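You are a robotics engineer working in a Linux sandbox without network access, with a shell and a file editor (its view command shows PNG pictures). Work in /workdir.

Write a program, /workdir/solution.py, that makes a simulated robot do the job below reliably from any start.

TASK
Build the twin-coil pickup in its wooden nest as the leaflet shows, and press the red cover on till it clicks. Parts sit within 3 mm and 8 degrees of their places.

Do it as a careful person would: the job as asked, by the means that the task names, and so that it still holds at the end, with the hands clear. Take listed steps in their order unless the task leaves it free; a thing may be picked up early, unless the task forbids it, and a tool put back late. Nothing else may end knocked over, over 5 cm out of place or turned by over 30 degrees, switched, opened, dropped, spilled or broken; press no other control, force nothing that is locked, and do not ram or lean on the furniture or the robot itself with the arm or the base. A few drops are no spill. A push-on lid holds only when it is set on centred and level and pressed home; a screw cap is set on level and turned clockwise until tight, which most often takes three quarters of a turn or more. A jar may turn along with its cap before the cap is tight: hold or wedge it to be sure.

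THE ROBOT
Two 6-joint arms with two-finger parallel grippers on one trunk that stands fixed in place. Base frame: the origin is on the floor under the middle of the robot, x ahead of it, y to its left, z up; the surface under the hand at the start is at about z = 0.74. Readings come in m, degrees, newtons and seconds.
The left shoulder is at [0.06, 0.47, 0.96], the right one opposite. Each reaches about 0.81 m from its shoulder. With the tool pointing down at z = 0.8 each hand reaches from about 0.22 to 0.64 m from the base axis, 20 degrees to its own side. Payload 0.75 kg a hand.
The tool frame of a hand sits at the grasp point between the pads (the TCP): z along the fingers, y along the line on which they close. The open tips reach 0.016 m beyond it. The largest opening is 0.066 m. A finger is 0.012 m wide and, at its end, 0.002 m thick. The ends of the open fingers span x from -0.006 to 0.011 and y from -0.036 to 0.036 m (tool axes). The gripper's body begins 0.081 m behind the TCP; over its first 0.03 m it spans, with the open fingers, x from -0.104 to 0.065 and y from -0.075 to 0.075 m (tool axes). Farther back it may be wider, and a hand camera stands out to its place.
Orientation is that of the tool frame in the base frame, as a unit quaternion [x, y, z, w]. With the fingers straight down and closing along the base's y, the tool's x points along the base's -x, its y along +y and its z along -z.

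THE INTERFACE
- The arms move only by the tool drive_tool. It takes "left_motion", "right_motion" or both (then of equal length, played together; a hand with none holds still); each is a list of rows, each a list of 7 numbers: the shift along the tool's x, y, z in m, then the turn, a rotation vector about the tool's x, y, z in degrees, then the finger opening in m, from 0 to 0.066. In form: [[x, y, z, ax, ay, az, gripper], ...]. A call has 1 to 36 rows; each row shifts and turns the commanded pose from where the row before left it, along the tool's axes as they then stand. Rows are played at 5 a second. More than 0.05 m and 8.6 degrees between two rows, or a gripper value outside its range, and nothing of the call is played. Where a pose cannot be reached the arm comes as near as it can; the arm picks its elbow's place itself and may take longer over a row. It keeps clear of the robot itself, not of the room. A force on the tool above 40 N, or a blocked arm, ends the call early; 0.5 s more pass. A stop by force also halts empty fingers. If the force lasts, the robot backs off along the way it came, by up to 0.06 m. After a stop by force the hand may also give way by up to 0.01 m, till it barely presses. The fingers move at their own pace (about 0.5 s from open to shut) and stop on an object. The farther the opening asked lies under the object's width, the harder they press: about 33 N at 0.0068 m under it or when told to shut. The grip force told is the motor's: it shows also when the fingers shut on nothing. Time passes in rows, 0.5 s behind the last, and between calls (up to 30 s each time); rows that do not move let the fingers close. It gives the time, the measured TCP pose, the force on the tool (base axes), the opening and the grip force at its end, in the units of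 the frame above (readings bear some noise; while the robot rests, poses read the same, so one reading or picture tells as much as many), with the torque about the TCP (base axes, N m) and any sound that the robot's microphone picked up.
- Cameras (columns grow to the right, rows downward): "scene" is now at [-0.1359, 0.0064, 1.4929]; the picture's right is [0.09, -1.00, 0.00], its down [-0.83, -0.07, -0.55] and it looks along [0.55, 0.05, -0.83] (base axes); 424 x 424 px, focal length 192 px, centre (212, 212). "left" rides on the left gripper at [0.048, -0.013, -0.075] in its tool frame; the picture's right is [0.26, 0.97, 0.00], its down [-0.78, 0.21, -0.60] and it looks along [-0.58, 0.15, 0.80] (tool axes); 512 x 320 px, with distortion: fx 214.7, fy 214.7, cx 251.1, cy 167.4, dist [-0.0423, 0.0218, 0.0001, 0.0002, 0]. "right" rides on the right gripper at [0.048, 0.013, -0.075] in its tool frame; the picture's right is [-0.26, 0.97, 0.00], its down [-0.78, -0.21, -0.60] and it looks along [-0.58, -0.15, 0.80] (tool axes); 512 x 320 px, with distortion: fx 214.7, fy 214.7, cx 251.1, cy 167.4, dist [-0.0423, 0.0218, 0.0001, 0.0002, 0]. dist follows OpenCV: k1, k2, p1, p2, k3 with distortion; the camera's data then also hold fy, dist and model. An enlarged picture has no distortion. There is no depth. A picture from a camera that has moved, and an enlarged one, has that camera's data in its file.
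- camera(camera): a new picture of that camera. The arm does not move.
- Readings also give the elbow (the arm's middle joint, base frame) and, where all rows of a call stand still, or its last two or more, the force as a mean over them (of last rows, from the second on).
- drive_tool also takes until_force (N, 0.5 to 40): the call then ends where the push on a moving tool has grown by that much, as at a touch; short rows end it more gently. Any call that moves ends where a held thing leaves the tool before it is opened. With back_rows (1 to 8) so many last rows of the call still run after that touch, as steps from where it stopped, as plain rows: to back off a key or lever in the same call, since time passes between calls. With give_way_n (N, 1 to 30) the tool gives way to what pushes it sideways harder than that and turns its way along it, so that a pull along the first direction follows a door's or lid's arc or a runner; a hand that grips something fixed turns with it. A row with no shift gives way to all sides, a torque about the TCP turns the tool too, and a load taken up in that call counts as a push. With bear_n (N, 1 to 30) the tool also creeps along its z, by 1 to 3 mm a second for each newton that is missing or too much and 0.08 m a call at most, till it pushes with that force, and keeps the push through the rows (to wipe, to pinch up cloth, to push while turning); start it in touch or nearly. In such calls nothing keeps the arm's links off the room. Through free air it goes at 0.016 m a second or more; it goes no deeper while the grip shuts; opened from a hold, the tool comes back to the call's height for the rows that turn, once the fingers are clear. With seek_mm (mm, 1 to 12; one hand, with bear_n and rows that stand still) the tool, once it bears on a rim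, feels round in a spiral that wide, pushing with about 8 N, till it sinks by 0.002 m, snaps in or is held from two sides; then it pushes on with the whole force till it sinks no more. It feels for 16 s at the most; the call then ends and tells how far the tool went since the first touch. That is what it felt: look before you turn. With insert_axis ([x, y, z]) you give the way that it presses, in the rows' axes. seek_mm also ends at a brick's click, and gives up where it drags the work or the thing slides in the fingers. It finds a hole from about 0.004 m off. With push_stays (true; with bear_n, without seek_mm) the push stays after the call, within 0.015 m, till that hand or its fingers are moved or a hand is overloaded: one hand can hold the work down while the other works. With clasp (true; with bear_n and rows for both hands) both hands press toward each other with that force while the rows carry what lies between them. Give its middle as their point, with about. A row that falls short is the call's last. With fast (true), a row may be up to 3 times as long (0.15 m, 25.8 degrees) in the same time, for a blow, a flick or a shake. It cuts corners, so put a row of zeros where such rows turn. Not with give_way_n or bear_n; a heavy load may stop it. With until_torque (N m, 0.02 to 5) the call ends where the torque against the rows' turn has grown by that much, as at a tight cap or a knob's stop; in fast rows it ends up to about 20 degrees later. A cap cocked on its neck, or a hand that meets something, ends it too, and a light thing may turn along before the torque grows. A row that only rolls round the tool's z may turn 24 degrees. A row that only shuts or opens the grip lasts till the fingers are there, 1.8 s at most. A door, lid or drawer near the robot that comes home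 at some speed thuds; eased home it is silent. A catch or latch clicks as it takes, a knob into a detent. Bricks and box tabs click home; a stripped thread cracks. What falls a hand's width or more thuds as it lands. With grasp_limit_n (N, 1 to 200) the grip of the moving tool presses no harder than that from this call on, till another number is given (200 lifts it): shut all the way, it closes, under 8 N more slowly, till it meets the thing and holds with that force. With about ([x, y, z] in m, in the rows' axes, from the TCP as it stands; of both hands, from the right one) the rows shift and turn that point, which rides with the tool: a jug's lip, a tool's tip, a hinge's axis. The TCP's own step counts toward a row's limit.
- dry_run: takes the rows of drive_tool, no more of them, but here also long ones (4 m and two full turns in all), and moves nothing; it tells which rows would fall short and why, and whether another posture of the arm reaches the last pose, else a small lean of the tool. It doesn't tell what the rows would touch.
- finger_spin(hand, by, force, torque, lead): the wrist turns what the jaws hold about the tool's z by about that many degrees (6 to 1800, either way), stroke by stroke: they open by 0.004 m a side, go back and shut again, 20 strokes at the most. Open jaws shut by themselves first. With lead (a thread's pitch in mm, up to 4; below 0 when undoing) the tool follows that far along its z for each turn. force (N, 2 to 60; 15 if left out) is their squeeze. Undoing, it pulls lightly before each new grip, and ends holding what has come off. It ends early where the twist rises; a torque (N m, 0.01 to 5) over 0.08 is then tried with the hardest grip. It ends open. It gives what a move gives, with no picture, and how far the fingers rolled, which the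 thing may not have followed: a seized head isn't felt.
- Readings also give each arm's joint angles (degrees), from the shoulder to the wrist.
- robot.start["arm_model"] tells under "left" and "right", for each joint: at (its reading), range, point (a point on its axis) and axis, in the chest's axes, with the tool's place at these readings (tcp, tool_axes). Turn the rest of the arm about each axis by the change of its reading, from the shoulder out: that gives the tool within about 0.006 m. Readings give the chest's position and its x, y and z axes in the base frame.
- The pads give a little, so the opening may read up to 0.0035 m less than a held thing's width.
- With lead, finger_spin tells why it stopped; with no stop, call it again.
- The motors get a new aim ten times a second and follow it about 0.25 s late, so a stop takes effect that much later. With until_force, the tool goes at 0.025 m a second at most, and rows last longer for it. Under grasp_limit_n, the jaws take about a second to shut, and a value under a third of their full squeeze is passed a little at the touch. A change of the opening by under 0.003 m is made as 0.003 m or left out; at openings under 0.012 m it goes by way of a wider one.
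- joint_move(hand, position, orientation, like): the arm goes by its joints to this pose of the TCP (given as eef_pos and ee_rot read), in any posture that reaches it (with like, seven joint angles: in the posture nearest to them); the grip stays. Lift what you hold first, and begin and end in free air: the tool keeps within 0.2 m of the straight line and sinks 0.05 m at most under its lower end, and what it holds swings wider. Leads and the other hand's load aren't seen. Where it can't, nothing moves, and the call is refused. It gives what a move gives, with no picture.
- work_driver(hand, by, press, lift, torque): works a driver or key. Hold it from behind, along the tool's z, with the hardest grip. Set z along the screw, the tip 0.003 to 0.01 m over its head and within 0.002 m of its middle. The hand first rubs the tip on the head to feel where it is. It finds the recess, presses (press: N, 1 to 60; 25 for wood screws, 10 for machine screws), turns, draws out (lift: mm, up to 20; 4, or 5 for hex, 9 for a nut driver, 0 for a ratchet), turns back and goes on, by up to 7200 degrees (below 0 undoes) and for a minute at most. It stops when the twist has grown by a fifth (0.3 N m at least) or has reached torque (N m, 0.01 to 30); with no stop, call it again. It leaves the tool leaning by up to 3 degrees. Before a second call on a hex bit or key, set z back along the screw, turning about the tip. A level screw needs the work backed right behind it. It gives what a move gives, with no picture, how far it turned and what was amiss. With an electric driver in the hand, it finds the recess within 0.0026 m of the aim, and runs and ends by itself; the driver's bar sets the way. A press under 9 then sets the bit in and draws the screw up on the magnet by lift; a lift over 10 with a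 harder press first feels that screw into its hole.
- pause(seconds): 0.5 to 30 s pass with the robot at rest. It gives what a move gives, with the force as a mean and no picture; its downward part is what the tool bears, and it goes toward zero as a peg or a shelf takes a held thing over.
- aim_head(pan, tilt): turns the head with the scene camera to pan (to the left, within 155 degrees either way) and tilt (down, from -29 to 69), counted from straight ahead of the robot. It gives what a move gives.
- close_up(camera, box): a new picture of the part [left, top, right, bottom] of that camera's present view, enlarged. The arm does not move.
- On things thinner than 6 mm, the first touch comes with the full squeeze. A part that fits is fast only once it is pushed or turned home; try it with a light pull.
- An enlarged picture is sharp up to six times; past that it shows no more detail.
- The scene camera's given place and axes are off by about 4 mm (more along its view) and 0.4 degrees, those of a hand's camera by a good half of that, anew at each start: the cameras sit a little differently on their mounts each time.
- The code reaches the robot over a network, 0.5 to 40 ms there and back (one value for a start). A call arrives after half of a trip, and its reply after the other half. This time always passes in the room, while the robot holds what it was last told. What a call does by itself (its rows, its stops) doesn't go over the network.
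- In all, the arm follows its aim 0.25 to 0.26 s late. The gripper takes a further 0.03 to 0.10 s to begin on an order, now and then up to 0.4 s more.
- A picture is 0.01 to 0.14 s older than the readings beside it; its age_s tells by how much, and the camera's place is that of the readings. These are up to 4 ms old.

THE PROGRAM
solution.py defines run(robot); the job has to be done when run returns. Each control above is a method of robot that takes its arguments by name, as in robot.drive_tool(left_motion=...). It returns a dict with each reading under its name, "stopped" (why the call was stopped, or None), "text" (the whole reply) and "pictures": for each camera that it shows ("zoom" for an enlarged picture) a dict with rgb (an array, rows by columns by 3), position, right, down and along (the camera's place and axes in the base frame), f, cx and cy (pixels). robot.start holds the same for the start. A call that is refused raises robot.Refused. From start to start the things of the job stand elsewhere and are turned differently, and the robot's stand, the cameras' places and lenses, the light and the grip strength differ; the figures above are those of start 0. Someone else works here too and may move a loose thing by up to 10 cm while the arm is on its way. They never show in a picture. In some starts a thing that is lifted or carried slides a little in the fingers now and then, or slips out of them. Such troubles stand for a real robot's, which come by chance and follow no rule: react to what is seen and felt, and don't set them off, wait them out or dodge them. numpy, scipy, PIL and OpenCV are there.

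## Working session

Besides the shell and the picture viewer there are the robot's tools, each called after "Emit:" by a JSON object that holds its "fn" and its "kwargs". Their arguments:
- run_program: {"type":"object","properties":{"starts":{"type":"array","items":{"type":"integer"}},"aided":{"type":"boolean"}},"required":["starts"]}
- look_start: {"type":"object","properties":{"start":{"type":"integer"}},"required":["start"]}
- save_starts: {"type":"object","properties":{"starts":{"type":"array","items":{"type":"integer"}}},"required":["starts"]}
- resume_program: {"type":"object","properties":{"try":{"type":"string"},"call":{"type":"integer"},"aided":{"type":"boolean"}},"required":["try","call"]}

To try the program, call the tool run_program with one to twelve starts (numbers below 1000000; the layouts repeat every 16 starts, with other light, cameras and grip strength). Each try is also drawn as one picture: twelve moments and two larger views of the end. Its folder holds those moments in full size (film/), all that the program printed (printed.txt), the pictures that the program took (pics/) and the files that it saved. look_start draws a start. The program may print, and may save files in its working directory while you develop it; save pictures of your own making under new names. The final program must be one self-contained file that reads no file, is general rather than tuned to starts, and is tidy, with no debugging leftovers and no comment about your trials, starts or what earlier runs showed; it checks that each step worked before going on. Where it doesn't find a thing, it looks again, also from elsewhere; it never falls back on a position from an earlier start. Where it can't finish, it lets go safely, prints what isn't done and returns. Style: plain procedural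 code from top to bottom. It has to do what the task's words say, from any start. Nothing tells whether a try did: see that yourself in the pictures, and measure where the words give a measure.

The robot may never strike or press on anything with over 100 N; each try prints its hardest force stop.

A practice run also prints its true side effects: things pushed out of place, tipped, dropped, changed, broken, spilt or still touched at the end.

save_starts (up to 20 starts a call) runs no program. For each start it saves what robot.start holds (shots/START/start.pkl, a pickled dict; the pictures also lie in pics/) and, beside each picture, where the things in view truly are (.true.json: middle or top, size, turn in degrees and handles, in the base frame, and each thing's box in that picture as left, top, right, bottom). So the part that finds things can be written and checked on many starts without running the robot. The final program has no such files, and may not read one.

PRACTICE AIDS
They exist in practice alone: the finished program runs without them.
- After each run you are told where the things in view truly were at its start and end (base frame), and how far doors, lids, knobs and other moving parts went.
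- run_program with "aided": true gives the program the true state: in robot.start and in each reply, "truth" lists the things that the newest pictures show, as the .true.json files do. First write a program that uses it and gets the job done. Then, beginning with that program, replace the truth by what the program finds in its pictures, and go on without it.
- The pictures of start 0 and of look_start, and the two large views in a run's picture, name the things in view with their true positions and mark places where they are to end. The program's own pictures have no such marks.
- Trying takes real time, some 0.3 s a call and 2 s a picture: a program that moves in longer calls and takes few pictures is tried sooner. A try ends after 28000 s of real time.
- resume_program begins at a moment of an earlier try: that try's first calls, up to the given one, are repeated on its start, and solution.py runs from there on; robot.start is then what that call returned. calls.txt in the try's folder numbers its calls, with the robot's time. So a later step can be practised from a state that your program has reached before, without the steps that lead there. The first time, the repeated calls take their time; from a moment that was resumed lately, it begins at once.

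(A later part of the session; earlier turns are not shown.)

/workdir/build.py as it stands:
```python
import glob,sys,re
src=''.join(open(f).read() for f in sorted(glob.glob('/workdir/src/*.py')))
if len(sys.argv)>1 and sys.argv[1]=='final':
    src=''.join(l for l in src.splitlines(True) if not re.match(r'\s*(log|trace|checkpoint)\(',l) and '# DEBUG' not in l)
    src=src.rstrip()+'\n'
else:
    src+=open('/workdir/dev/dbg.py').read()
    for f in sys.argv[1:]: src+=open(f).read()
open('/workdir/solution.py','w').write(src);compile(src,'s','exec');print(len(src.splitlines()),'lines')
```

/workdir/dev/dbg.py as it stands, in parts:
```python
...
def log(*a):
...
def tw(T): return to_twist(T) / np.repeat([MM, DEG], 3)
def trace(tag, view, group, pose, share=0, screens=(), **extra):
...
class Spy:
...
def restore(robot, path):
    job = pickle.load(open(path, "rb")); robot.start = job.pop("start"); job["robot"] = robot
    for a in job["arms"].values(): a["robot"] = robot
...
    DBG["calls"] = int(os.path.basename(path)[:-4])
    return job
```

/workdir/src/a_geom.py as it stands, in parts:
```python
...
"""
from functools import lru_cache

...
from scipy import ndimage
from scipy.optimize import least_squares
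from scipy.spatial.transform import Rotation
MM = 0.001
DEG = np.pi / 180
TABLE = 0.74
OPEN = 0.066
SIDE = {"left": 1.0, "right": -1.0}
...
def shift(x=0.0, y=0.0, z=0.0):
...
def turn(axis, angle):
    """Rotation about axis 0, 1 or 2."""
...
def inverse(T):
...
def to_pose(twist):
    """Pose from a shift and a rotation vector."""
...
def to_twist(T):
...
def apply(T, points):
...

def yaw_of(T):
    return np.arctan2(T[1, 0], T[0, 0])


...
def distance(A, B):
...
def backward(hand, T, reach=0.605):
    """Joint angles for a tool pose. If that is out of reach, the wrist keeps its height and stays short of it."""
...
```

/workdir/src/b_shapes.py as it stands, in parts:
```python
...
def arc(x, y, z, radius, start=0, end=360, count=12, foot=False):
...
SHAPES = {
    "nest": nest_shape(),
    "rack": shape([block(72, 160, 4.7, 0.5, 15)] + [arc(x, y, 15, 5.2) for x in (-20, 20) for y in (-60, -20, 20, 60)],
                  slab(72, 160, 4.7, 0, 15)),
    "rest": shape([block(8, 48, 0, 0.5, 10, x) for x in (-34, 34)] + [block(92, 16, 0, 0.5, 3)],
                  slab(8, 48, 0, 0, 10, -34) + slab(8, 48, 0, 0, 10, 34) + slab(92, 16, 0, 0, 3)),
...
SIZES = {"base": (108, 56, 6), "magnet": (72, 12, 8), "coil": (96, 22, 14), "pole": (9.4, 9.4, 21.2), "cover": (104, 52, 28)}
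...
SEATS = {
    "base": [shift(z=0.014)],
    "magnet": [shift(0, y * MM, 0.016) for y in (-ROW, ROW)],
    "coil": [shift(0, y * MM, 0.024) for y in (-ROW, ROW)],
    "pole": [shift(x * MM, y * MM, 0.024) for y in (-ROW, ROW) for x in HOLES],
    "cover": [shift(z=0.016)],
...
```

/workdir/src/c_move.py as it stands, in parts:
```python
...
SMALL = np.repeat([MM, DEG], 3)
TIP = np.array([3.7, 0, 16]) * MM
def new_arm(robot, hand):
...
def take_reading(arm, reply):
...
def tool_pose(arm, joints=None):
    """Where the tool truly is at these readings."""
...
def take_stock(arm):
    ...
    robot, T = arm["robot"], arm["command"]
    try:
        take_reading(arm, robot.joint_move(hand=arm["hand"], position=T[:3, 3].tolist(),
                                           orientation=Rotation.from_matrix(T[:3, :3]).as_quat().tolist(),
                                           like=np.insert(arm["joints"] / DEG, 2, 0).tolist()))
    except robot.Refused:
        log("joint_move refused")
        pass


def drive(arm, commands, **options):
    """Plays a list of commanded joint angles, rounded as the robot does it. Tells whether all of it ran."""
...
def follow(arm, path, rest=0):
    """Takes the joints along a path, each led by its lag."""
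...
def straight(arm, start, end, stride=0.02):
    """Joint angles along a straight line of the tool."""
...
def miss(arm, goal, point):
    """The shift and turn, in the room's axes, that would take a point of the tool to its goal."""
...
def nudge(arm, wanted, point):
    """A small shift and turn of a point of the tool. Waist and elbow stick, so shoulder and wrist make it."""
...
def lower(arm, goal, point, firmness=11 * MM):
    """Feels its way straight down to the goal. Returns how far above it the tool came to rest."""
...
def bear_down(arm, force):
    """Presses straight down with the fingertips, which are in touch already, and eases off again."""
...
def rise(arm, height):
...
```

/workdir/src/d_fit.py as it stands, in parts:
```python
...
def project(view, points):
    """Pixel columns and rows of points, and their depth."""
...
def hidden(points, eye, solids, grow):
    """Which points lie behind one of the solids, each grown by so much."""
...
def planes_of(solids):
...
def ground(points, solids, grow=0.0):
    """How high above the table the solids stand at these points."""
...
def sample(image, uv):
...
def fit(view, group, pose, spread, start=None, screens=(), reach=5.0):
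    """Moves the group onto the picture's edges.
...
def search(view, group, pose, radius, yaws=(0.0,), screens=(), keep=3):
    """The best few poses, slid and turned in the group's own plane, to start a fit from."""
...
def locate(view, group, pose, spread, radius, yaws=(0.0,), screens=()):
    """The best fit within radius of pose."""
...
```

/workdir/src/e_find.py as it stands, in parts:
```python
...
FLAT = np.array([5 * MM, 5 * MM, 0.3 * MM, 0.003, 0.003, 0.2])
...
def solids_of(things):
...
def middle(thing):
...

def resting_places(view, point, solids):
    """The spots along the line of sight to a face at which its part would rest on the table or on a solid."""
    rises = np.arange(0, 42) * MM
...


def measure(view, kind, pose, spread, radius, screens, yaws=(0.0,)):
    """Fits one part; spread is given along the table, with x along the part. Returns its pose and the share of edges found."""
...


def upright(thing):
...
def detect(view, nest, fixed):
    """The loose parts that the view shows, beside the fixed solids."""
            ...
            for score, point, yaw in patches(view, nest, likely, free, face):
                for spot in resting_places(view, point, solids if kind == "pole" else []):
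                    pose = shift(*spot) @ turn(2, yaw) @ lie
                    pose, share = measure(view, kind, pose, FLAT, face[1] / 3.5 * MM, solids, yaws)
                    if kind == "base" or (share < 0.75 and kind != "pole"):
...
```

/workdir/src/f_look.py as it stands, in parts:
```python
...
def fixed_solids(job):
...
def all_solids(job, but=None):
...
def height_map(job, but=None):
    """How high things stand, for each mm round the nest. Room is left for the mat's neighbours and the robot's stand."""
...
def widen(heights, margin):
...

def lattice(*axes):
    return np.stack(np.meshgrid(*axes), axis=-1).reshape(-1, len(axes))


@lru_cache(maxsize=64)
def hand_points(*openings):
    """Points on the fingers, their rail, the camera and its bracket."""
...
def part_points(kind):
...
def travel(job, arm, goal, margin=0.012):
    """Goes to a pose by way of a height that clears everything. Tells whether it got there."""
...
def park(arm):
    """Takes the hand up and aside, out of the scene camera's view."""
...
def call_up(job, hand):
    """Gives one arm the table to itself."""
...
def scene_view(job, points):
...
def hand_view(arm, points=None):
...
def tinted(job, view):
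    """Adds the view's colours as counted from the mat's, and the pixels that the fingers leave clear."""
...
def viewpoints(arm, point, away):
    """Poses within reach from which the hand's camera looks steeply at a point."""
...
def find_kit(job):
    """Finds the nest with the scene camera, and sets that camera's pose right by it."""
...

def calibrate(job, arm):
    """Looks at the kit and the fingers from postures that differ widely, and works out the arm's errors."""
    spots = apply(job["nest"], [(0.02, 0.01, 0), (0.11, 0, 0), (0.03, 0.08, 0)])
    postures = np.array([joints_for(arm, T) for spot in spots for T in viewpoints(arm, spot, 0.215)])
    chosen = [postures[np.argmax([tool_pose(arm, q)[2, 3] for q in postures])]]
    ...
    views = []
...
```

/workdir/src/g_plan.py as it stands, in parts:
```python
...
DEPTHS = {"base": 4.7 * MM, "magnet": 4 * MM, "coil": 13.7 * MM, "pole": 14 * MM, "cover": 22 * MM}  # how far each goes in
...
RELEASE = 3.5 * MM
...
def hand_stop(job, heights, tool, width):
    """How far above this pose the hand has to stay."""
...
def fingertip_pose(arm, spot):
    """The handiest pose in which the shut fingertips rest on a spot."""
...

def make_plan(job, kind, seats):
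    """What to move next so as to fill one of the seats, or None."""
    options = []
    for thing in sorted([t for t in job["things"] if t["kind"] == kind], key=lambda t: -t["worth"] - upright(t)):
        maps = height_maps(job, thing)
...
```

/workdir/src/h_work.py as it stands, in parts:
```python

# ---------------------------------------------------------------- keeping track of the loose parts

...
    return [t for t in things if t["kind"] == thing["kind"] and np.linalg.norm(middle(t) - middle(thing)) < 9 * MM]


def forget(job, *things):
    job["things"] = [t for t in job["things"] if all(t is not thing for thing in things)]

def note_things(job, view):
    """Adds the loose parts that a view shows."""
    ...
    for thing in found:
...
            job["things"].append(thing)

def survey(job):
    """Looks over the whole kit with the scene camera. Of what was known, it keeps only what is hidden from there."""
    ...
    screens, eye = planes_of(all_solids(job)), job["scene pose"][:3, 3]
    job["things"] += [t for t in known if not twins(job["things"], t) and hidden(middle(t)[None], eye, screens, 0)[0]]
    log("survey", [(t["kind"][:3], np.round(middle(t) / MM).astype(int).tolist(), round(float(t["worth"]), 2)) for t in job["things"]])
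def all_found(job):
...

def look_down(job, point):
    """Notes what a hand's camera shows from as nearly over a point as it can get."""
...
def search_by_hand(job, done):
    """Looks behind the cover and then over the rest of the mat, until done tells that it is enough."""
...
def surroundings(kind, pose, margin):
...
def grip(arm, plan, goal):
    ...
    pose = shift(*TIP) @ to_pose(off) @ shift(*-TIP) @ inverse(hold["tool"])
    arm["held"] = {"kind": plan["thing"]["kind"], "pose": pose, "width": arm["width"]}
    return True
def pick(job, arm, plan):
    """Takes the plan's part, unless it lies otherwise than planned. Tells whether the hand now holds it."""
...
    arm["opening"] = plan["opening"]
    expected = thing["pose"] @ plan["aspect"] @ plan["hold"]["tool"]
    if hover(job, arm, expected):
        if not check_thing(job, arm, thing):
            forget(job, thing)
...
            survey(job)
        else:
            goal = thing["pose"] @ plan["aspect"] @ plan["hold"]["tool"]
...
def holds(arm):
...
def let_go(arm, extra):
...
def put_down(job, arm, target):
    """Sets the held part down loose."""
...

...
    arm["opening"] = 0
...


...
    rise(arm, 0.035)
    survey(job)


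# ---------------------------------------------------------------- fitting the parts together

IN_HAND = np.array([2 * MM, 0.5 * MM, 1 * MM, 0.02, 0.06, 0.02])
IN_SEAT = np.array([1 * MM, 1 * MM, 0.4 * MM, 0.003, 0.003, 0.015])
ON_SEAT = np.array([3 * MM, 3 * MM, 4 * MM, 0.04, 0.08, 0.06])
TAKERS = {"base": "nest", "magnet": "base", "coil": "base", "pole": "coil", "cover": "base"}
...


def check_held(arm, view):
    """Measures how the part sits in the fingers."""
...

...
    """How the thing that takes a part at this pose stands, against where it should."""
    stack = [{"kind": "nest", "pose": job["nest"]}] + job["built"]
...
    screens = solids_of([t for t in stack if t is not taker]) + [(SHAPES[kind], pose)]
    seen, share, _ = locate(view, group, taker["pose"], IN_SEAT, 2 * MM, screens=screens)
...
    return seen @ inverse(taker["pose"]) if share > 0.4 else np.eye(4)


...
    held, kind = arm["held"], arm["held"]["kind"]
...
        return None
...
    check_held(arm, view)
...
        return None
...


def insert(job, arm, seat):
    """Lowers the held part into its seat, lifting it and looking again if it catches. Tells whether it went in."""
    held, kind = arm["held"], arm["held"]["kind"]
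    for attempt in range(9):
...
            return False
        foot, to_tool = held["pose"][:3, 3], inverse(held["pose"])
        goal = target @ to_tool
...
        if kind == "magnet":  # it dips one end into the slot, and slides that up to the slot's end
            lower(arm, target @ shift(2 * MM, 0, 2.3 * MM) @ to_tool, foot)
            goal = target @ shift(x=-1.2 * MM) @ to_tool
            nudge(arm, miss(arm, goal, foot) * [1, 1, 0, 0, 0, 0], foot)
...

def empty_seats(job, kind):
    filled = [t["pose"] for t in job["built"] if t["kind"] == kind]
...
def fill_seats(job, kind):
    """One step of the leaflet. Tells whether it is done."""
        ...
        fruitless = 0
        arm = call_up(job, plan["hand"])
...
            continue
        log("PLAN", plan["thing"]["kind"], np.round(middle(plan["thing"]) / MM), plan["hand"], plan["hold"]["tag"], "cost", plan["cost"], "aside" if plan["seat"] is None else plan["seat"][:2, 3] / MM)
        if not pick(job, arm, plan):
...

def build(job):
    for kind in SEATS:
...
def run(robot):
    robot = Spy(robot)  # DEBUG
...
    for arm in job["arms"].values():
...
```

```bash
cd /workdir && python3 - <<'E'
p='src/h_work.py';s=open(p).read()
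s=s.replace('''def twins(job, thing):
    return [t for t in job["things"] if''','''def twins(things, thing):
    return [t for t in things if''')
s=s.replace('''        if all(t["worth"] < thing["worth"] for t in twins(job, thing)):
            forget(job, *twins(job, thing))
''','''        if all(t["worth"] < thing["worth"] for t in twins(job["things"] + job["mirages"], thing)):
            forget(job, *twins(job["things"], thing))
''')
s=s.replace("if not twins(job, t) and",'if not twins(job["things"], t) and')
s=s.replace('''            forget(job, thing)
            survey(job)
''','''            forget(job, thing)
            job["mirages"].append(dict(doubted, worth=min(doubted["worth"] + 0.1, 0.75)))
            survey(job)
''')
s=s.replace('''    thing = plan["thing"]
    arm["opening"] = plan["opening"]
''','''    thing, doubted = plan["thing"], dict(plan["thing"])
    arm["opening"] = plan["opening"]
''')
s=s.replace('''# ---------------------------------------------------------------- fitting the parts together
''','''def touch(job, arm, tool):
    """Sets the shut fingertips down at this pose. Tells whether they got there."""
    arm["opening"] = 0
    return travel(job, arm, shift(z=0.014) @ tool) and np.isfinite(lower(arm, shift(z=-0.02) @ tool, TIP))


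def drag(job, arm, plan):
    """Slides a part over the mat with the fingertips, and looks where it went."""
    if touch(job, arm, plan["tool"]):
        start = arm["command"]
        drive(arm, [backward(arm["hand"], shift(*part * plan["way"]) @ start) for part in np.linspace(0, 1, 14)])
    log("dragged", miss(arm, shift(*plan["way"]) @ plan["tool"], TIP) / SMALL)
    rise(arm, 0.035)
    survey(job)


# ---------------------------------------------------------------- fitting the parts together
''')
s=s.replace('''"pole": "coil", "cover": "base"}
''','''"pole": "coil", "cover": "base"}
ENTERED = {"base": 2.6, "magnet": 3.5, "coil": 8.5, "pole": 9.0, "cover": 2.8}  # mm above its seat from where a part is in
SEATED = {"base": 2.0, "magnet": 2.0, "coil": 2.0, "pole": 4.0, "cover": 0.6}  # and from where it is home
''')
a=s.index("def seat_shift");b=s.index("def empty_seats")
s=s[:a]+'''def seat_shift(job, view, taker_kind, kind, pose):
    """How the thing that takes a part at this pose stands, against where it should."""
    stack = [{"kind": "nest", "pose": job["nest"]}] + job["built"]
    taker = min([t for t in stack if t["kind"] == taker_kind], key=lambda t: distance(t["pose"], pose))
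    group = [(SHAPES[taker_kind], np.eye(4))]
    screens = solids_of([t for t in stack if t is not taker]) + [(SHAPES[kind], pose)]
    seen, share, _ = locate(view, group, taker["pose"], IN_SEAT, 2 * MM, screens=screens)
    trace("seat_" + taker_kind, view, group, seen, share, screens, prior=taker["pose"])
    log("seat", taker_kind, share, tw(inverse(taker["pose"]) @ seen))
    return seen @ inverse(taker["pose"]) if share > 0.4 else np.eye(4)


def aim(job, arm, seat):
    """Holds the part over its seat and measures both. Returns where the seat truly is, or None."""
    held, kind = arm["held"], arm["held"]["kind"]
    above = shift(z=DEPTHS[kind] + (18 if kind == "cover" else 12) * MM)
    aside = shift(x=-0.055 * (kind == "cover"))  # from straight above, the cover hides the base
    if not travel(job, arm, aside @ above @ seat @ inverse(held["pose"])) or not holds(arm):
        return None
    view = hand_view(arm, np.vstack([surroundings(kind, seat, 0.02), apply(tool_pose(arm) @ held["pose"], part_points(kind))]))
    check_held(arm, view)
    target = seat_shift(job, view, TAKERS[kind], kind, view["tool"] @ held["pose"]) @ seat
    if kind == "cover" and not follow(arm, straight(arm, view["tool"], above @ target @ inverse(held["pose"]), 0.008), rest=1):
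        return None
    return target


def insert(job, arm, seat):
    """Lowers the held part into its seat, lifting it and looking again if it catches. Tells whether it went in."""
    held, kind = arm["held"], arm["held"]["kind"]
    for attempt in range(9):
        target = aim(job, arm, seat)
        if target is None:
            return False
        foot, to_tool = held["pose"][:3, 3], inverse(held["pose"])
        goal = target @ to_tool
        stop = min(hand_stop(job, widen(height_map(job), MM), goal, arm["width"]), DEPTHS[kind] / 2)
        if kind == "magnet":  # it dips one end into the slot, and slides that up to the slot's end
            lower(arm, target @ shift(2 * MM, 0, 2.3 * MM) @ to_tool, foot)
            goal = target @ shift(x=-1.2 * MM) @ to_tool
            nudge(arm, miss(arm, goal, foot) * [1, 1, 0, 0, 0, 0], foot)
        short = stop + lower(arm, shift(z=stop) @ goal, foot)
        log("insert", kind, attempt, "short", short / MM, "stop", stop / MM, "width", arm["width"] / MM)
        trace("down_" + kind, hand_view(arm, surroundings(kind, target, 0.02)), [(SHAPES[kind], held["pose"])], tool_pose(arm))
        if short < ENTERED[kind] * MM or clicked(arm):
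            return True
    return False


def shines(view, pose, seat):
    """Whether a pole's top is brighter than the coil round its seat; an empty hole is darker."""
    top, ring = apply(pose, arc(0, 0, 21.2, 2)[:, :3]), apply(seat, arc(0, 0, 14, 8)[:, :3])
    bright = np.median(sample(view["colour"], project(view, np.array([top, ring]))[0])[..., 0], axis=1)
    return bright[0] > 1.3 * bright[1]


def check_seat(job, arm, kind, seat):
    """Measures a part against the thing that takes it, from two sides. Returns its pose, or None if it is not there."""
    group, screens, prior = [(SHAPES[kind], np.eye(4))], fixed_solids(job), np.diag(ON_SEAT ** -2)
    depth, slope = DEPTHS[kind], DEPTHS[kind] / (max(SIZES[kind][0], 72) * MM)
    starts = [seat, seat @ shift(z=depth)] + [seat @ shift(z=depth / 2) @ turn(1, s * slope) for s in (1, -1)]
    above, weight, pull = tool_pose(arm), prior, np.zeros(6)
    arm["opening"] = OPEN
    for step in (0.0, 0.02) if kind == "pole" else (0.02, -0.025):
        follow(arm, straight(arm, tool_pose(arm), shift(z=0.01) @ above @ shift(y=step * SIDE[arm["hand"]])), rest=2)
        view = hand_view(arm, surroundings(kind, seat, 0.02))
        view["pose"] = inverse(seat_shift(job, view, "nest" if kind == "cover" else TAKERS[kind], kind, seat)) @ view["pose"]
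        guesses = starts + [search(view, group, start, 4 * MM, screens=screens, keep=1)[0] for start in starts]
        fits = [fit(view, group, seat, ON_SEAT, guess, screens) for guess in guesses]
        fits = [f for f in fits if f[1] > 0.5 and (kind != "pole" or shines(view, f[0], seat))]
        trace("none_" + kind, view, group, seat, 0, screens, prior=seat) if not fits else 0
        if fits:
            pose, share, information = max(fits, key=lambda f: f[1])
            trace("after_" + kind, view, group, pose, share, screens, prior=seat)
            log("after", kind, share, tw(inverse(seat) @ pose))
            weight, pull = weight + information, pull + (information + prior) @ to_twist(inverse(seat) @ pose)
            if kind == "pole":
                break
    return seat @ to_pose(np.linalg.solve(weight, pull)) if pull.any() else None


def proudness(kind, pose, seat):
    """How far, in mm, the higher end of a part stands above its seat."""
    half = SIZES[kind][0] / 2 * MM
    return np.inf if pose is None else apply(inverse(seat) @ pose, [(-half, 0, 0), (half, 0, 0)])[:, 2].max() / MM


def clicked(arm):
    return "snap" in arm["heard"] or "click" in arm["heard"]


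def press_home(job, arm, pose):
    """Presses harder and harder on the cover, in its middle and then at its ends, until it clicks."""
    for spot in apply(pose, lattice([0, -38, 38], [0], [SIZES["cover"][2]]) * MM):
        if clicked(arm):
            return
        if touch(job, arm, fingertip_pose(arm, spot)):
            for force in (10, 18, 26):
                log("press", force, (spot - apply(tool_pose(arm), TIP)) / MM, clicked(arm))
                if clicked(arm) or not bear_down(arm, force):
                    break
        log("pressed", (spot - apply(tool_pose(arm), TIP)) / MM, clicked(arm))
        rise(arm, 0.035)


def fit_part(job, arm, plan):
    """Brings the held part to its seat and sees whether it sits there."""
    kind, seat = plan["thing"]["kind"], job["nest"] @ plan["seat"]
    arm["heard"] = ""
    if not insert(job, arm, plan["target"] @ turn(1, -3 * DEG * (kind == "magnet"))) and holds(arm):
        arm["failed"].append(plan["target"] @ plan["hold"]["tool"])
        put_down(job, arm, plan["thing"]["pose"] @ plan["aspect"])
        return
    near = np.linalg.norm((tool_pose(arm) @ arm["held"]["pose"] - seat)[:2, 3]) < 0.02
    let_go(arm, RELEASE)
    pose = check_seat(job, arm, kind, seat) if near else None
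    log("SEATED", kind, proudness(kind, pose, seat), pose is not None and tw(inverse(seat) @ pose))
    if kind == "cover" and proudness(kind, pose, seat) < ENTERED[kind] and not clicked(arm):
        press_home(job, arm, pose)
        pose = check_seat(job, arm, kind, seat)
        log("SEATED", kind, proudness(kind, pose, seat), pose is not None and tw(inverse(seat) @ pose))
    if proudness(kind, pose, seat) < SEATED[kind] or (kind == "cover" and clicked(arm)):
        job["built"].append({"kind": kind, "pose": seat})
    elif pose is None:
        survey(job)
    else:
        job["things"].append({"kind": kind, "pose": pose, "worth": 2.0})


'''+s[b:]
s=s.replace('''        arm = call_up(job, plan["hand"])
        log("PLAN"''','''        arm = call_up(job, plan["hand"])
        if "way" in plan:
            drag(job, arm, plan)
            continue
        log("PLAN"''')
s=s.replace('"things": [], "built": []}','"things": [], "mirages": [], "built": []}')
open(p,'w').write(s)
E
sed -i 's/    for a in job\["arms"\].values(): a\["robot"\] = robot/    for a in job["arms"].values(): a["robot"] = robot\n    job.setdefault("mirages", [])/' dev/dbg.py
grep -n "def fakejob" -A8 dev/off.py; python3 build.py
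```

```text
37:def fakejob(N): return {"robot":FakeRobot,"arms":{h:new_arm(FakeRobot,h) for h in SIDE},"things":[],"built":[],"nest":N}
1623 lines
```

```bash
cd /workdir && python3 - <<'E'
p='src/e_find.py';s=open(p).read()
a=s.index("def resting_places");b=s.index("def measure")
s=s[:a]+'''def settled(kind, pose, solids):
    """How a long part comes to lie when it is let down over this pose on the table."""
    sole = lattice(np.linspace(-1, 1, 12), np.linspace(-1, 1, 4), [0]) * SIZES[kind] * 0.45 * MM
    heights = ground(apply(pose, sole), solids)
    if not heights.any():
        return pose
    along, across, rise = linprog([0, 0, 1], -sole - [0, 0, 1], -heights, bounds=(-0.5, 0.5)).x
    return pose @ shift(z=rise) @ turn(1, -np.arctan(along)) @ turn(0, np.arctan(across))


def resting_places(view, kind, point, yaw, solids):
    """The poses along the line of sight to a face in which its part would rest on the table or on the solids."""
    rises = np.arange(0, 46, 1 if kind == "pole" else 3) * MM
    sight = view["pose"][:3, 3] - point
    spots = point + np.outer(rises / sight[2], sight)
    poses = [shift(x, y, TABLE) @ turn(2, yaw) for x, y, _ in spots]
    if kind == "pole":
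        return [T @ shift(z=z) for T, z, rise in zip(poses, ground(spots, solids, 0.1 * MM), rises) if abs(z - rise) <= 0.5 * MM]
    lies = [settled(kind, T, solids) for T in poses]
    return poses[:1] + [T for T, rise in zip(lies, rises) if rise and abs(T[2, 3] - TABLE - rise) < 2 * MM]


'''+s[b:]
s=s.replace('''                for spot in resting_places(view, point, solids if kind == "pole" else []):
                    pose = shift(*spot) @ turn(2, yaw) @ lie
                    pose, share = measure(view, kind, pose, FLAT,''','''                for place in resting_places(view, kind, point, yaw, solids):
                    pose, share = measure(view, kind, place @ lie, FLAT,''')
open(p,'w').write(s)
p='src/a_geom.py';s=open(p).read()
s=s.replace("import least_squares","import least_squares, linprog")
s=s.replace('''def yaw_of''','''def lattice(*axes):
    """Every combination of the values, one to a row."""
    return np.stack(np.meshgrid(*axes), axis=-1).reshape(-1, len(axes))


def yaw_of''')
open(p,'w').write(s)
p='src/f_look.py';s=open(p).read()
s=s.replace('''def lattice(*axes):
    return np.stack(np.meshgrid(*axes), axis=-1).reshape(-1, len(axes))


''','')
open(p,'w').write(s)
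p='src/h_work.py';s=open(p).read()
s=s.replace("if short < ENTERED[kind] * MM or clicked(arm):",'if short < ENTERED[kind] * MM or (kind == "cover" and clicked(arm)):')
a=s.index("def build(job)")
s=s[:a]+'''def prepare(job):
    """Finds the kit and its parts and learns the arms' errors. Returns what is amiss, or None."""
    for arm in job["arms"].values():
        park(arm)
    if not find_kit(job):
        return "the nest was not found"
    log("nest", tw(job["nest"]))
    survey(job)
    for hand in SIDE:
        if not any(calibrate(job, call_up(job, hand), away) for away in (0.215, 0.24)):
            return f"the {hand} hand's camera could not make out the kit"
    search_by_hand(job, lambda: all_found(job))
    return None


def build(job):
    """Takes the leaflet's steps in their order. Returns what is amiss, or None."""
    for kind in SEATS:
        if not fill_seats(job, kind):
            return f"a {kind} could not be found, grasped or fitted"
    return None


def withdraw(job):
    """Sets down whatever is still held and takes the hands away."""
    for arm in job["arms"].values():
        with suppress(job["robot"].Refused):
            if arm["held"]:
                put_down(job, arm, arm["held"]["from"])
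            park(arm)


def run(robot):
    robot = Spy(robot)  # DEBUG
    job = {"robot": robot, "arms": {hand: new_arm(robot, hand) for hand in SIDE}, "things": [], "mirages": [], "built": []}
    try:
        amiss = prepare(job) or build(job)
    except robot.Refused as refusal:
        amiss = f"the robot refused a call ({refusal})"
    withdraw(job)
    if amiss:
        built = [t["kind"] for t in job["built"]]
        left = [f"{kind} x {len(seats) - built.count(kind)}" for kind, seats in SEATS.items() if built.count(kind) < len(seats)]
        print(f"Not done, because {amiss}. Still to fit: {', '.join(left)}.")
    else:
        print("The pickup is built and its cover is pressed home.")
'''
s=s.replace('''"pose": pose, "width": arm["width"]}''','''"pose": pose, "width": arm["width"], "from": goal @ inverse(hold["tool"])}''')
s=s.replace('''put_down(job, arm, plan["thing"]["pose"] @ plan["aspect"])''','''put_down(job, arm, arm["held"]["from"])''')
open(p,'w').write(s)
p='src/f_look.py';s=open(p).read()
s=s.replace("def calibrate(job, arm):","def calibrate(job, arm, away):").replace("viewpoints(arm, spot, 0.215)","viewpoints(arm, spot, away)")
s=s.replace('''    spots = apply(job["nest"], [(0.02''','''    arm["errors"] = np.zeros(18)
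    spots = apply(job["nest"], [(0.02''')
open(p,'w').write(s)
p='src/a_geom.py';s=open(p).read()
s=s.replace("from functools","from contextlib import suppress\nfrom functools")
open(p,'w').write(s)
p='src/c_move.py';s=open(p).read()
s=s.replace('''    try:
        take_reading(arm, robot.joint_move''','''    with suppress(robot.Refused):
        take_reading(arm, robot.joint_move''').replace('''    except robot.Refused:
        log("joint_move refused")
        pass
''','')
open(p,'w').write(s)
E
python3 build.py
cat > dev/res.py <<'E'
import sys,subprocess
run,call=sys.argv[1:3]
open('/tmp/res_extra.py','w').write(f'''
def run(robot):
    robot = Spy(robot); job = restore(robot, '/workdir/runs/{run}/ck/{call}.pkl')
    {sys.argv[3] if len(sys.argv)>3 else "print(build(job))"}
    withdraw(job)
''')
subprocess.run(['python3','/workdir/build.py']+sys.argv[4:]+['/tmp/res_extra.py'])
E
grep -n CHECKPOINT runs/023_start6/out.txt | tail -4
```

```text
1660 lines
341:[397 619s] CHECKPOINT
364:[423 665s] CHECKPOINT
385:[446 705s] CHECKPOINT
396:[479 842s] CHECKPOINT
```

```bash
cd /workdir && python3 dev/res.py 023_start6 446
```

```text
1665 lines
```

Emit:
{"fn": "resume_program", "kwargs": {"try": "023_start6", "call": 446, "aided": true}}

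```text
start 6: the program ran to its end; ended at 940 s after 150 calls; force stops 0; side effects: none; picture: runs/026_start6/film.png
truly, at the start (base frame, m): green pickup base middle [0.408, -0.189, 0.757], turned 52.0 degrees; grey bar magnet middle [0.68, -0.247, 0.744], turned 146.0 degrees; wound coil middle [0.47, -0.295, 0.747], turned 179.0 degrees; grey bar magnet middle [0.496, -0.027, 0.744], turned 8.0 degrees; wound coil middle [0.596, -0.242, 0.747], turned -81.0 degrees; steel pole piece middle [0.405, 0.031, 0.75], turned -51.0 degrees; steel pole piece middle [0.36, -0.042, 0.75], turned -67.0 degrees; steel pole piece middle [0.419, -0.037, 0.75], turned 90.0 degrees; steel pole piece middle [0.414, -0.008, 0.75], turned -113.0 degrees; steel pole piece middle [0.37, 0.083, 0.75], turned -18.0 degrees; steel pole piece middle [0.385, 0.115, 0.75], turned -18.0 degrees; steel pole piece middle [0.513, -0.02, 0.758], turned 16.0 degrees; steel pole piece middle [0.65, 0.101, 0.75], turned 79.0 degrees; red pickup cover middle [0.675, -0.099, 0.754], turned -88.0 degrees; silver knurled nut middle [0.425, 0.205, 0.744], turned -90.0 degrees; silver knurled nut middle [0.485, 0.205, 0.744], turned -90.0 degrees
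truly, at the end (base frame, m): green pickup base middle [0.531, -0.105, 0.766], turned -90.0 degrees; wound coil middle [0.542, -0.105, 0.771], turned 90.0 degrees; grey bar magnet middle [0.543, -0.104, 0.76], turned 90.0 degrees; wound coil middle [0.52, -0.105, 0.771], turned -90.0 degrees; steel pole piece middle [0.542, -0.114, 0.774], turned -104.0 degrees; steel pole piece middle [0.542, -0.095, 0.774], turned -14.0 degrees; steel pole piece middle [0.52, -0.095, 0.774], turned -5.0 degrees; steel pole piece middle [0.542, -0.134, 0.774], turned -135.0 degrees; steel pole piece middle [0.52, -0.077, 0.774], turned -64.0 degrees; steel pole piece middle [0.519, -0.114, 0.774], turned -105.0 degrees; steel pole piece middle [0.52, -0.134, 0.774], turned 2.0 degrees; steel pole piece middle [0.542, -0.077, 0.774], turned 37.0 degrees; red pickup cover middle [0.531, -0.105, 0.77], turned -90.0 degrees; tapered control panel middle [0.42, 0.35, 0.751], turned -90.0 degrees; brown carton left bottom flap middle [0.428, -0.615, 0.748], turned to 0.0 degrees (shut 90.0, open 0.0); brown carton front bottom flap middle [0.424, -0.645, 0.742], turned to 0.0 degrees (shut 90.0, open 0.0)
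truly, parts that move: brown carton left bottom flap turns from 90 (shut) to 0 (open) degrees: 0 at the start, 0 to 0 on the way, 0 at the end; brown carton front bottom flap turns from 90 (shut) to 0 (open) degrees: 0 at the start, 0 to 0 on the way, 0 at the end
None
```

```bash
cd /workdir && grep -v "   step" runs/026_start6/out.txt | cut -c1-170
```

```text
[446 0s] CHECKPOINT
[456 726s] dragged [-4.74 -4.56  1.95 -0.92  0.38 -0.18]
[462 732s] survey [('cov', [644, -114, 754], 0.99), ('mag', [583, -106, 742], 0.65), ('cov', [682, -94, 754], 0.99)]
[462 732s] CHECKPOINT
[462 732s] PLAN cover [ 644. -114.  754.] right [ 52. -32.   0. -52. -13. -18.] cost 21.31 aside
[465 758s] check cover 0.97 [-0.91  1.15 -0.18  0.    0.07 -0.25]
[471 765s] grip 0.23 width 55.4 [ 0.81 -0.11 -0.23] [-1.02 -0.89 -2.17  0.6  -0.07  0.04]
[479 784s] put down True [-1.86 -1.64 -4.44 -0.6   1.65  0.23] 53.6
[482 787s] CHECKPOINT
[482 787s] PLAN cover [ 607. -210.  754.] right [52.  0.  0. 30.  0.  0.] cost 1.0 [0. 0.]
[485 798s] check cover 0.99 [  6.92  -9.3   -0.09  -0.    -0.02 -10.23]
[485 798s] CHECKPOINT
[485 798s] PLAN cover [ 617. -215.  754.] right [ 52. -12.   0.  30.   0.   0.] cost 1.3 [0. 0.]
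[488 811s] check cover 0.99 [-0.31  0.01 -0.06  0.02 -0.03  0.03]
[496 819s] grip 0.38 width 50.8 [-0.3  -0.48 -0.38] [-0.17 -0.64 -0.17  0.05 -0.28 -0.29]
[499 830s] held 0.96 [-0.88 -0.16  0.4  -0.45 -0.02 -0.2 ]
[499 830s] seat base 0.0 [0. 0. 0. 0. 0. 0.]
[507 840s] insert cover 0 short 21.62 stop 0.0 width 50.8
[510 843s] held 0.95 [ 0.06 -0.   -0.   -0.05 -0.5  -0.  ]
[510 843s] seat base 0.0 [0. 0. 0. 0. 0. 0.]
[524 858s] insert cover 1 short 4.05 stop 0.0 width 50.8
[527 862s] held 0.95 [-0.02  0.01 -0.01  0.05 -0.06  0.  ]
[527 862s] seat base 0.0 [0. 0. 0. 0. 0. 0.]
[541 877s] insert cover 2 short 4.14 stop 0.0 width 50.8
[544 881s] held 0.95 [ 0.01 -0.01  0.   -0.03 -0.19  0.01]
[544 881s] seat base 0.0 [0. 0. 0. 0. 0. 0.]
[558 895s] insert cover 3 short 3.86 stop 0.0 width 50.8
[561 899s] held 0.95 [ 0.02 -0.01 -0.01 -0.02 -0.27  0.02]
[561 899s] seat base 0.0 [0. 0. 0. 0. 0. 0.]
[577 916s] insert cover 4 short 1.01 stop 0.0 width 50.8
[582 920s] seat nest 0.78 [-0.   -0.14 -0.01  0.01 -0.02 -0.03]
[582 920s] after cover 0.91 [-0.19 -0.62  1.27  0.02  0.13 -0.34]
[584 922s] seat nest 0.93 [-0.16 -0.16  0.04 -0.01 -0.03 -0.  ]
[584 922s] after cover 0.93 [-0.15 -0.57  1.24  0.08  0.01 -0.27]
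[584 922s] SEATED cover 1.3 [-0.16 -0.61  1.27  0.03  0.03 -0.3 ]
[590 931s] REPLY drive_tool None ['heard: snap']
[590 931s] press 10 [-1.62 -1.32  0.23] True
[590 931s] pressed [-1.62 -1.32  0.23] True
[593 934s] seat nest 0.84 [-0.03 -0.1   0.01  0.02 -0.01 -0.03]
[593 934s] after cover 0.95 [ 0.22 -0.66  0.21  0.21  0.03  0.06]
[595 936s] seat nest 0.95 [ 0.07 -0.06  0.32 -0.03 -0.03 -0.04]
[595 936s] after cover 0.98 [ 0.38 -0.82  0.04 -0.11 -0.14  0.01]
[595 936s] SEATED cover 0.21 [ 0.3  -0.81  0.13 -0.09 -0.08  0.04]
```

```bash
cd /workdir && python3 dev/show.py 026_start6 1 3 499_held 499_seat 507_down 508_down
```

```text
(no output)
```

View /tmp/m.png

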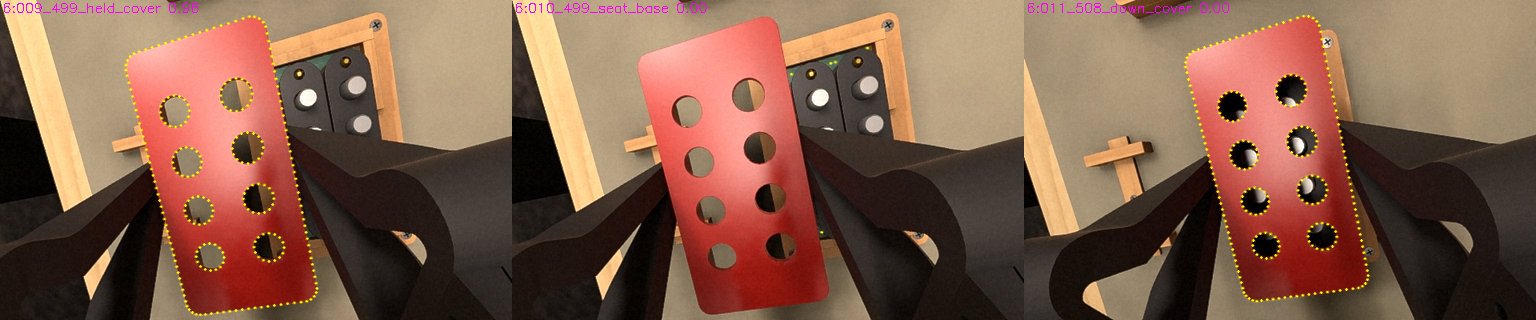

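```bash
cd /workdir && python3 - <<'E'
p='src/h_work.py';s=open(p).read()
a=s.index("def seat_shift");b=s.index("def aim(")
s=s[:a]+'''def seat_shift(job, view, taker, kind, pose):
    """How the thing that takes a part at this pose stands, against where it should. The taker is a kind, or the whole pickup."""
    stack = [{"kind": "nest", "pose": job["nest"]}] + job["built"]
    takers = sorted([t for t in stack if t["kind"] == taker], key=lambda t: distance(t["pose"], pose))[:1] or job["built"]
    origin = takers[0]["pose"]
    group = [(form, inverse(origin) @ at) for form, at in solids_of(takers)]
    screens = solids_of([t for t in stack if all(t is not u for u in takers)]) + [(SHAPES[kind], pose)]
    seen, share, _ = locate(view, group, origin, IN_SEAT, 2 * MM, screens=screens)
    trace("seat_" + taker, view, group, seen, share, screens, prior=origin)
    log("seat", taker, share, tw(inverse(origin) @ seen))
    return seen @ inverse(origin) if share > 0.4 else np.eye(4)


'''+s[b:]
s=s.replace('"pole": "coil", "cover": "base"}','"pole": "coil", "cover": "pickup"}')
s=s.replace('''SEATED = {''','''PECKS = [(0, 0), (0, 0), (0, 0), (0, 0.8), (0, -0.8), (0.9, 0), (-0.9, 0), (0, 0)]  # mm beside the aim, try after try
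SEATED = {''')
l=s.split('\n');i=[k for k,x in enumerate(l) if x.startswith('PECKS')][0];l[i],l[i+1]=l[i+1],l[i];s='\n'.join(l)
s=s.replace('''    for attempt in range(9):
        target = aim(job, arm, seat)
''','''    attempt = -1  # DEBUG
    for x, y in PECKS:
        attempt += 1  # DEBUG
        target = aim(job, arm, seat @ shift(x * MM, y * MM))
''')
s=s.replace('''    rise(arm, 0.035)
    survey(job)
''','''    rise(arm, 0.035)
    forget(job, plan["thing"])
    survey(job)
''')
a=s.index("def note_things");b=s.index("def look_down")
s=s[:a]+'''def missing(job, kind):
    """How many parts of this kind are neither built in nor known to lie about."""
    return len(SEATS[kind]) - sum(t["kind"] == kind for t in job["things"] + job["built"])


def note_things(job, view):
    """Adds the loose parts that a view shows. Where there are too many of a kind, the doubtful ones go."""
    found = detect(tinted(job, view), job["nest"], fixed_solids(job))
    trace("survey", view, solids_of(found), np.eye(4))
    for thing in found:
        if all(t["worth"] < thing["worth"] for t in twins(job["things"] + job["mirages"], thing)):
            forget(job, *twins(job["things"], thing))
            job["things"].append(thing)
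    for thing in sorted(job["things"], key=lambda t: t["worth"]):
        if thing["worth"] < SURE and missing(job, thing["kind"]) < 0:
            log("dropped doubtful", thing["kind"], middle(thing) / MM, thing["worth"])
            forget(job, thing)


def survey(job):
    """Looks over the whole kit with the scene camera. Of what was known, it keeps only what is hidden from there."""
    for arm in job["arms"].values():
        park(arm)
    known, job["things"] = job["things"], []
    for x, y in lattice([-0.12, 0.17], [-0.08, 0.07]):
        note_things(job, scene_view(job, apply(job["nest"], lattice([x - 0.18, x + 0.18], [y - 0.1, y + 0.1], [0]))))
    screens, eye = planes_of(all_solids(job)), job["scene pose"][:3, 3]
    for thing in known:
        if missing(job, thing["kind"]) > 0 and not twins(job["things"], thing) and hidden(middle(thing)[None], eye, screens, 0)[0]:
            job["things"].append(thing)
    log("survey", [(t["kind"][:3], np.round(middle(t) / MM).astype(int).tolist(), round(float(t["worth"]), 2)) for t in job["things"]])


'''+s[b:]
s=s.replace("lambda: all_found(job))","lambda: all(missing(job, kind) <= 0 for kind in SEATS))")
s=s.replace('''keeping track of the loose parts

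''','''keeping track of the loose parts
# A find's worth says how well it is borne out. A mirage is a find that the hand's camera did not confirm.

SURE = 0.75


''')
s=s.replace('''+ 0.1, 0.75)))''','''+ 0.1, SURE)))''')
open(p,'w').write(s)
p='src/g_plan.py';s=open(p).read()
s=s.replace('''def make_plan(''','''def urgency(job, thing):
    """What lies in the nest comes first, then what stands upright and is seen best."""
    in_nest = np.all(np.abs(apply(inverse(job["nest"]), middle(thing))[:2]) < [0.06, 0.035])
    return 2 * in_nest + upright(thing) + thing["worth"]


def make_plan(''').replace('''key=lambda t: -t["worth"] - upright(t)):''','''key=lambda t: -urgency(job, t)):''')
open(p,'w').write(s)
E
python3 build.py
```

```text
1681 lines
```

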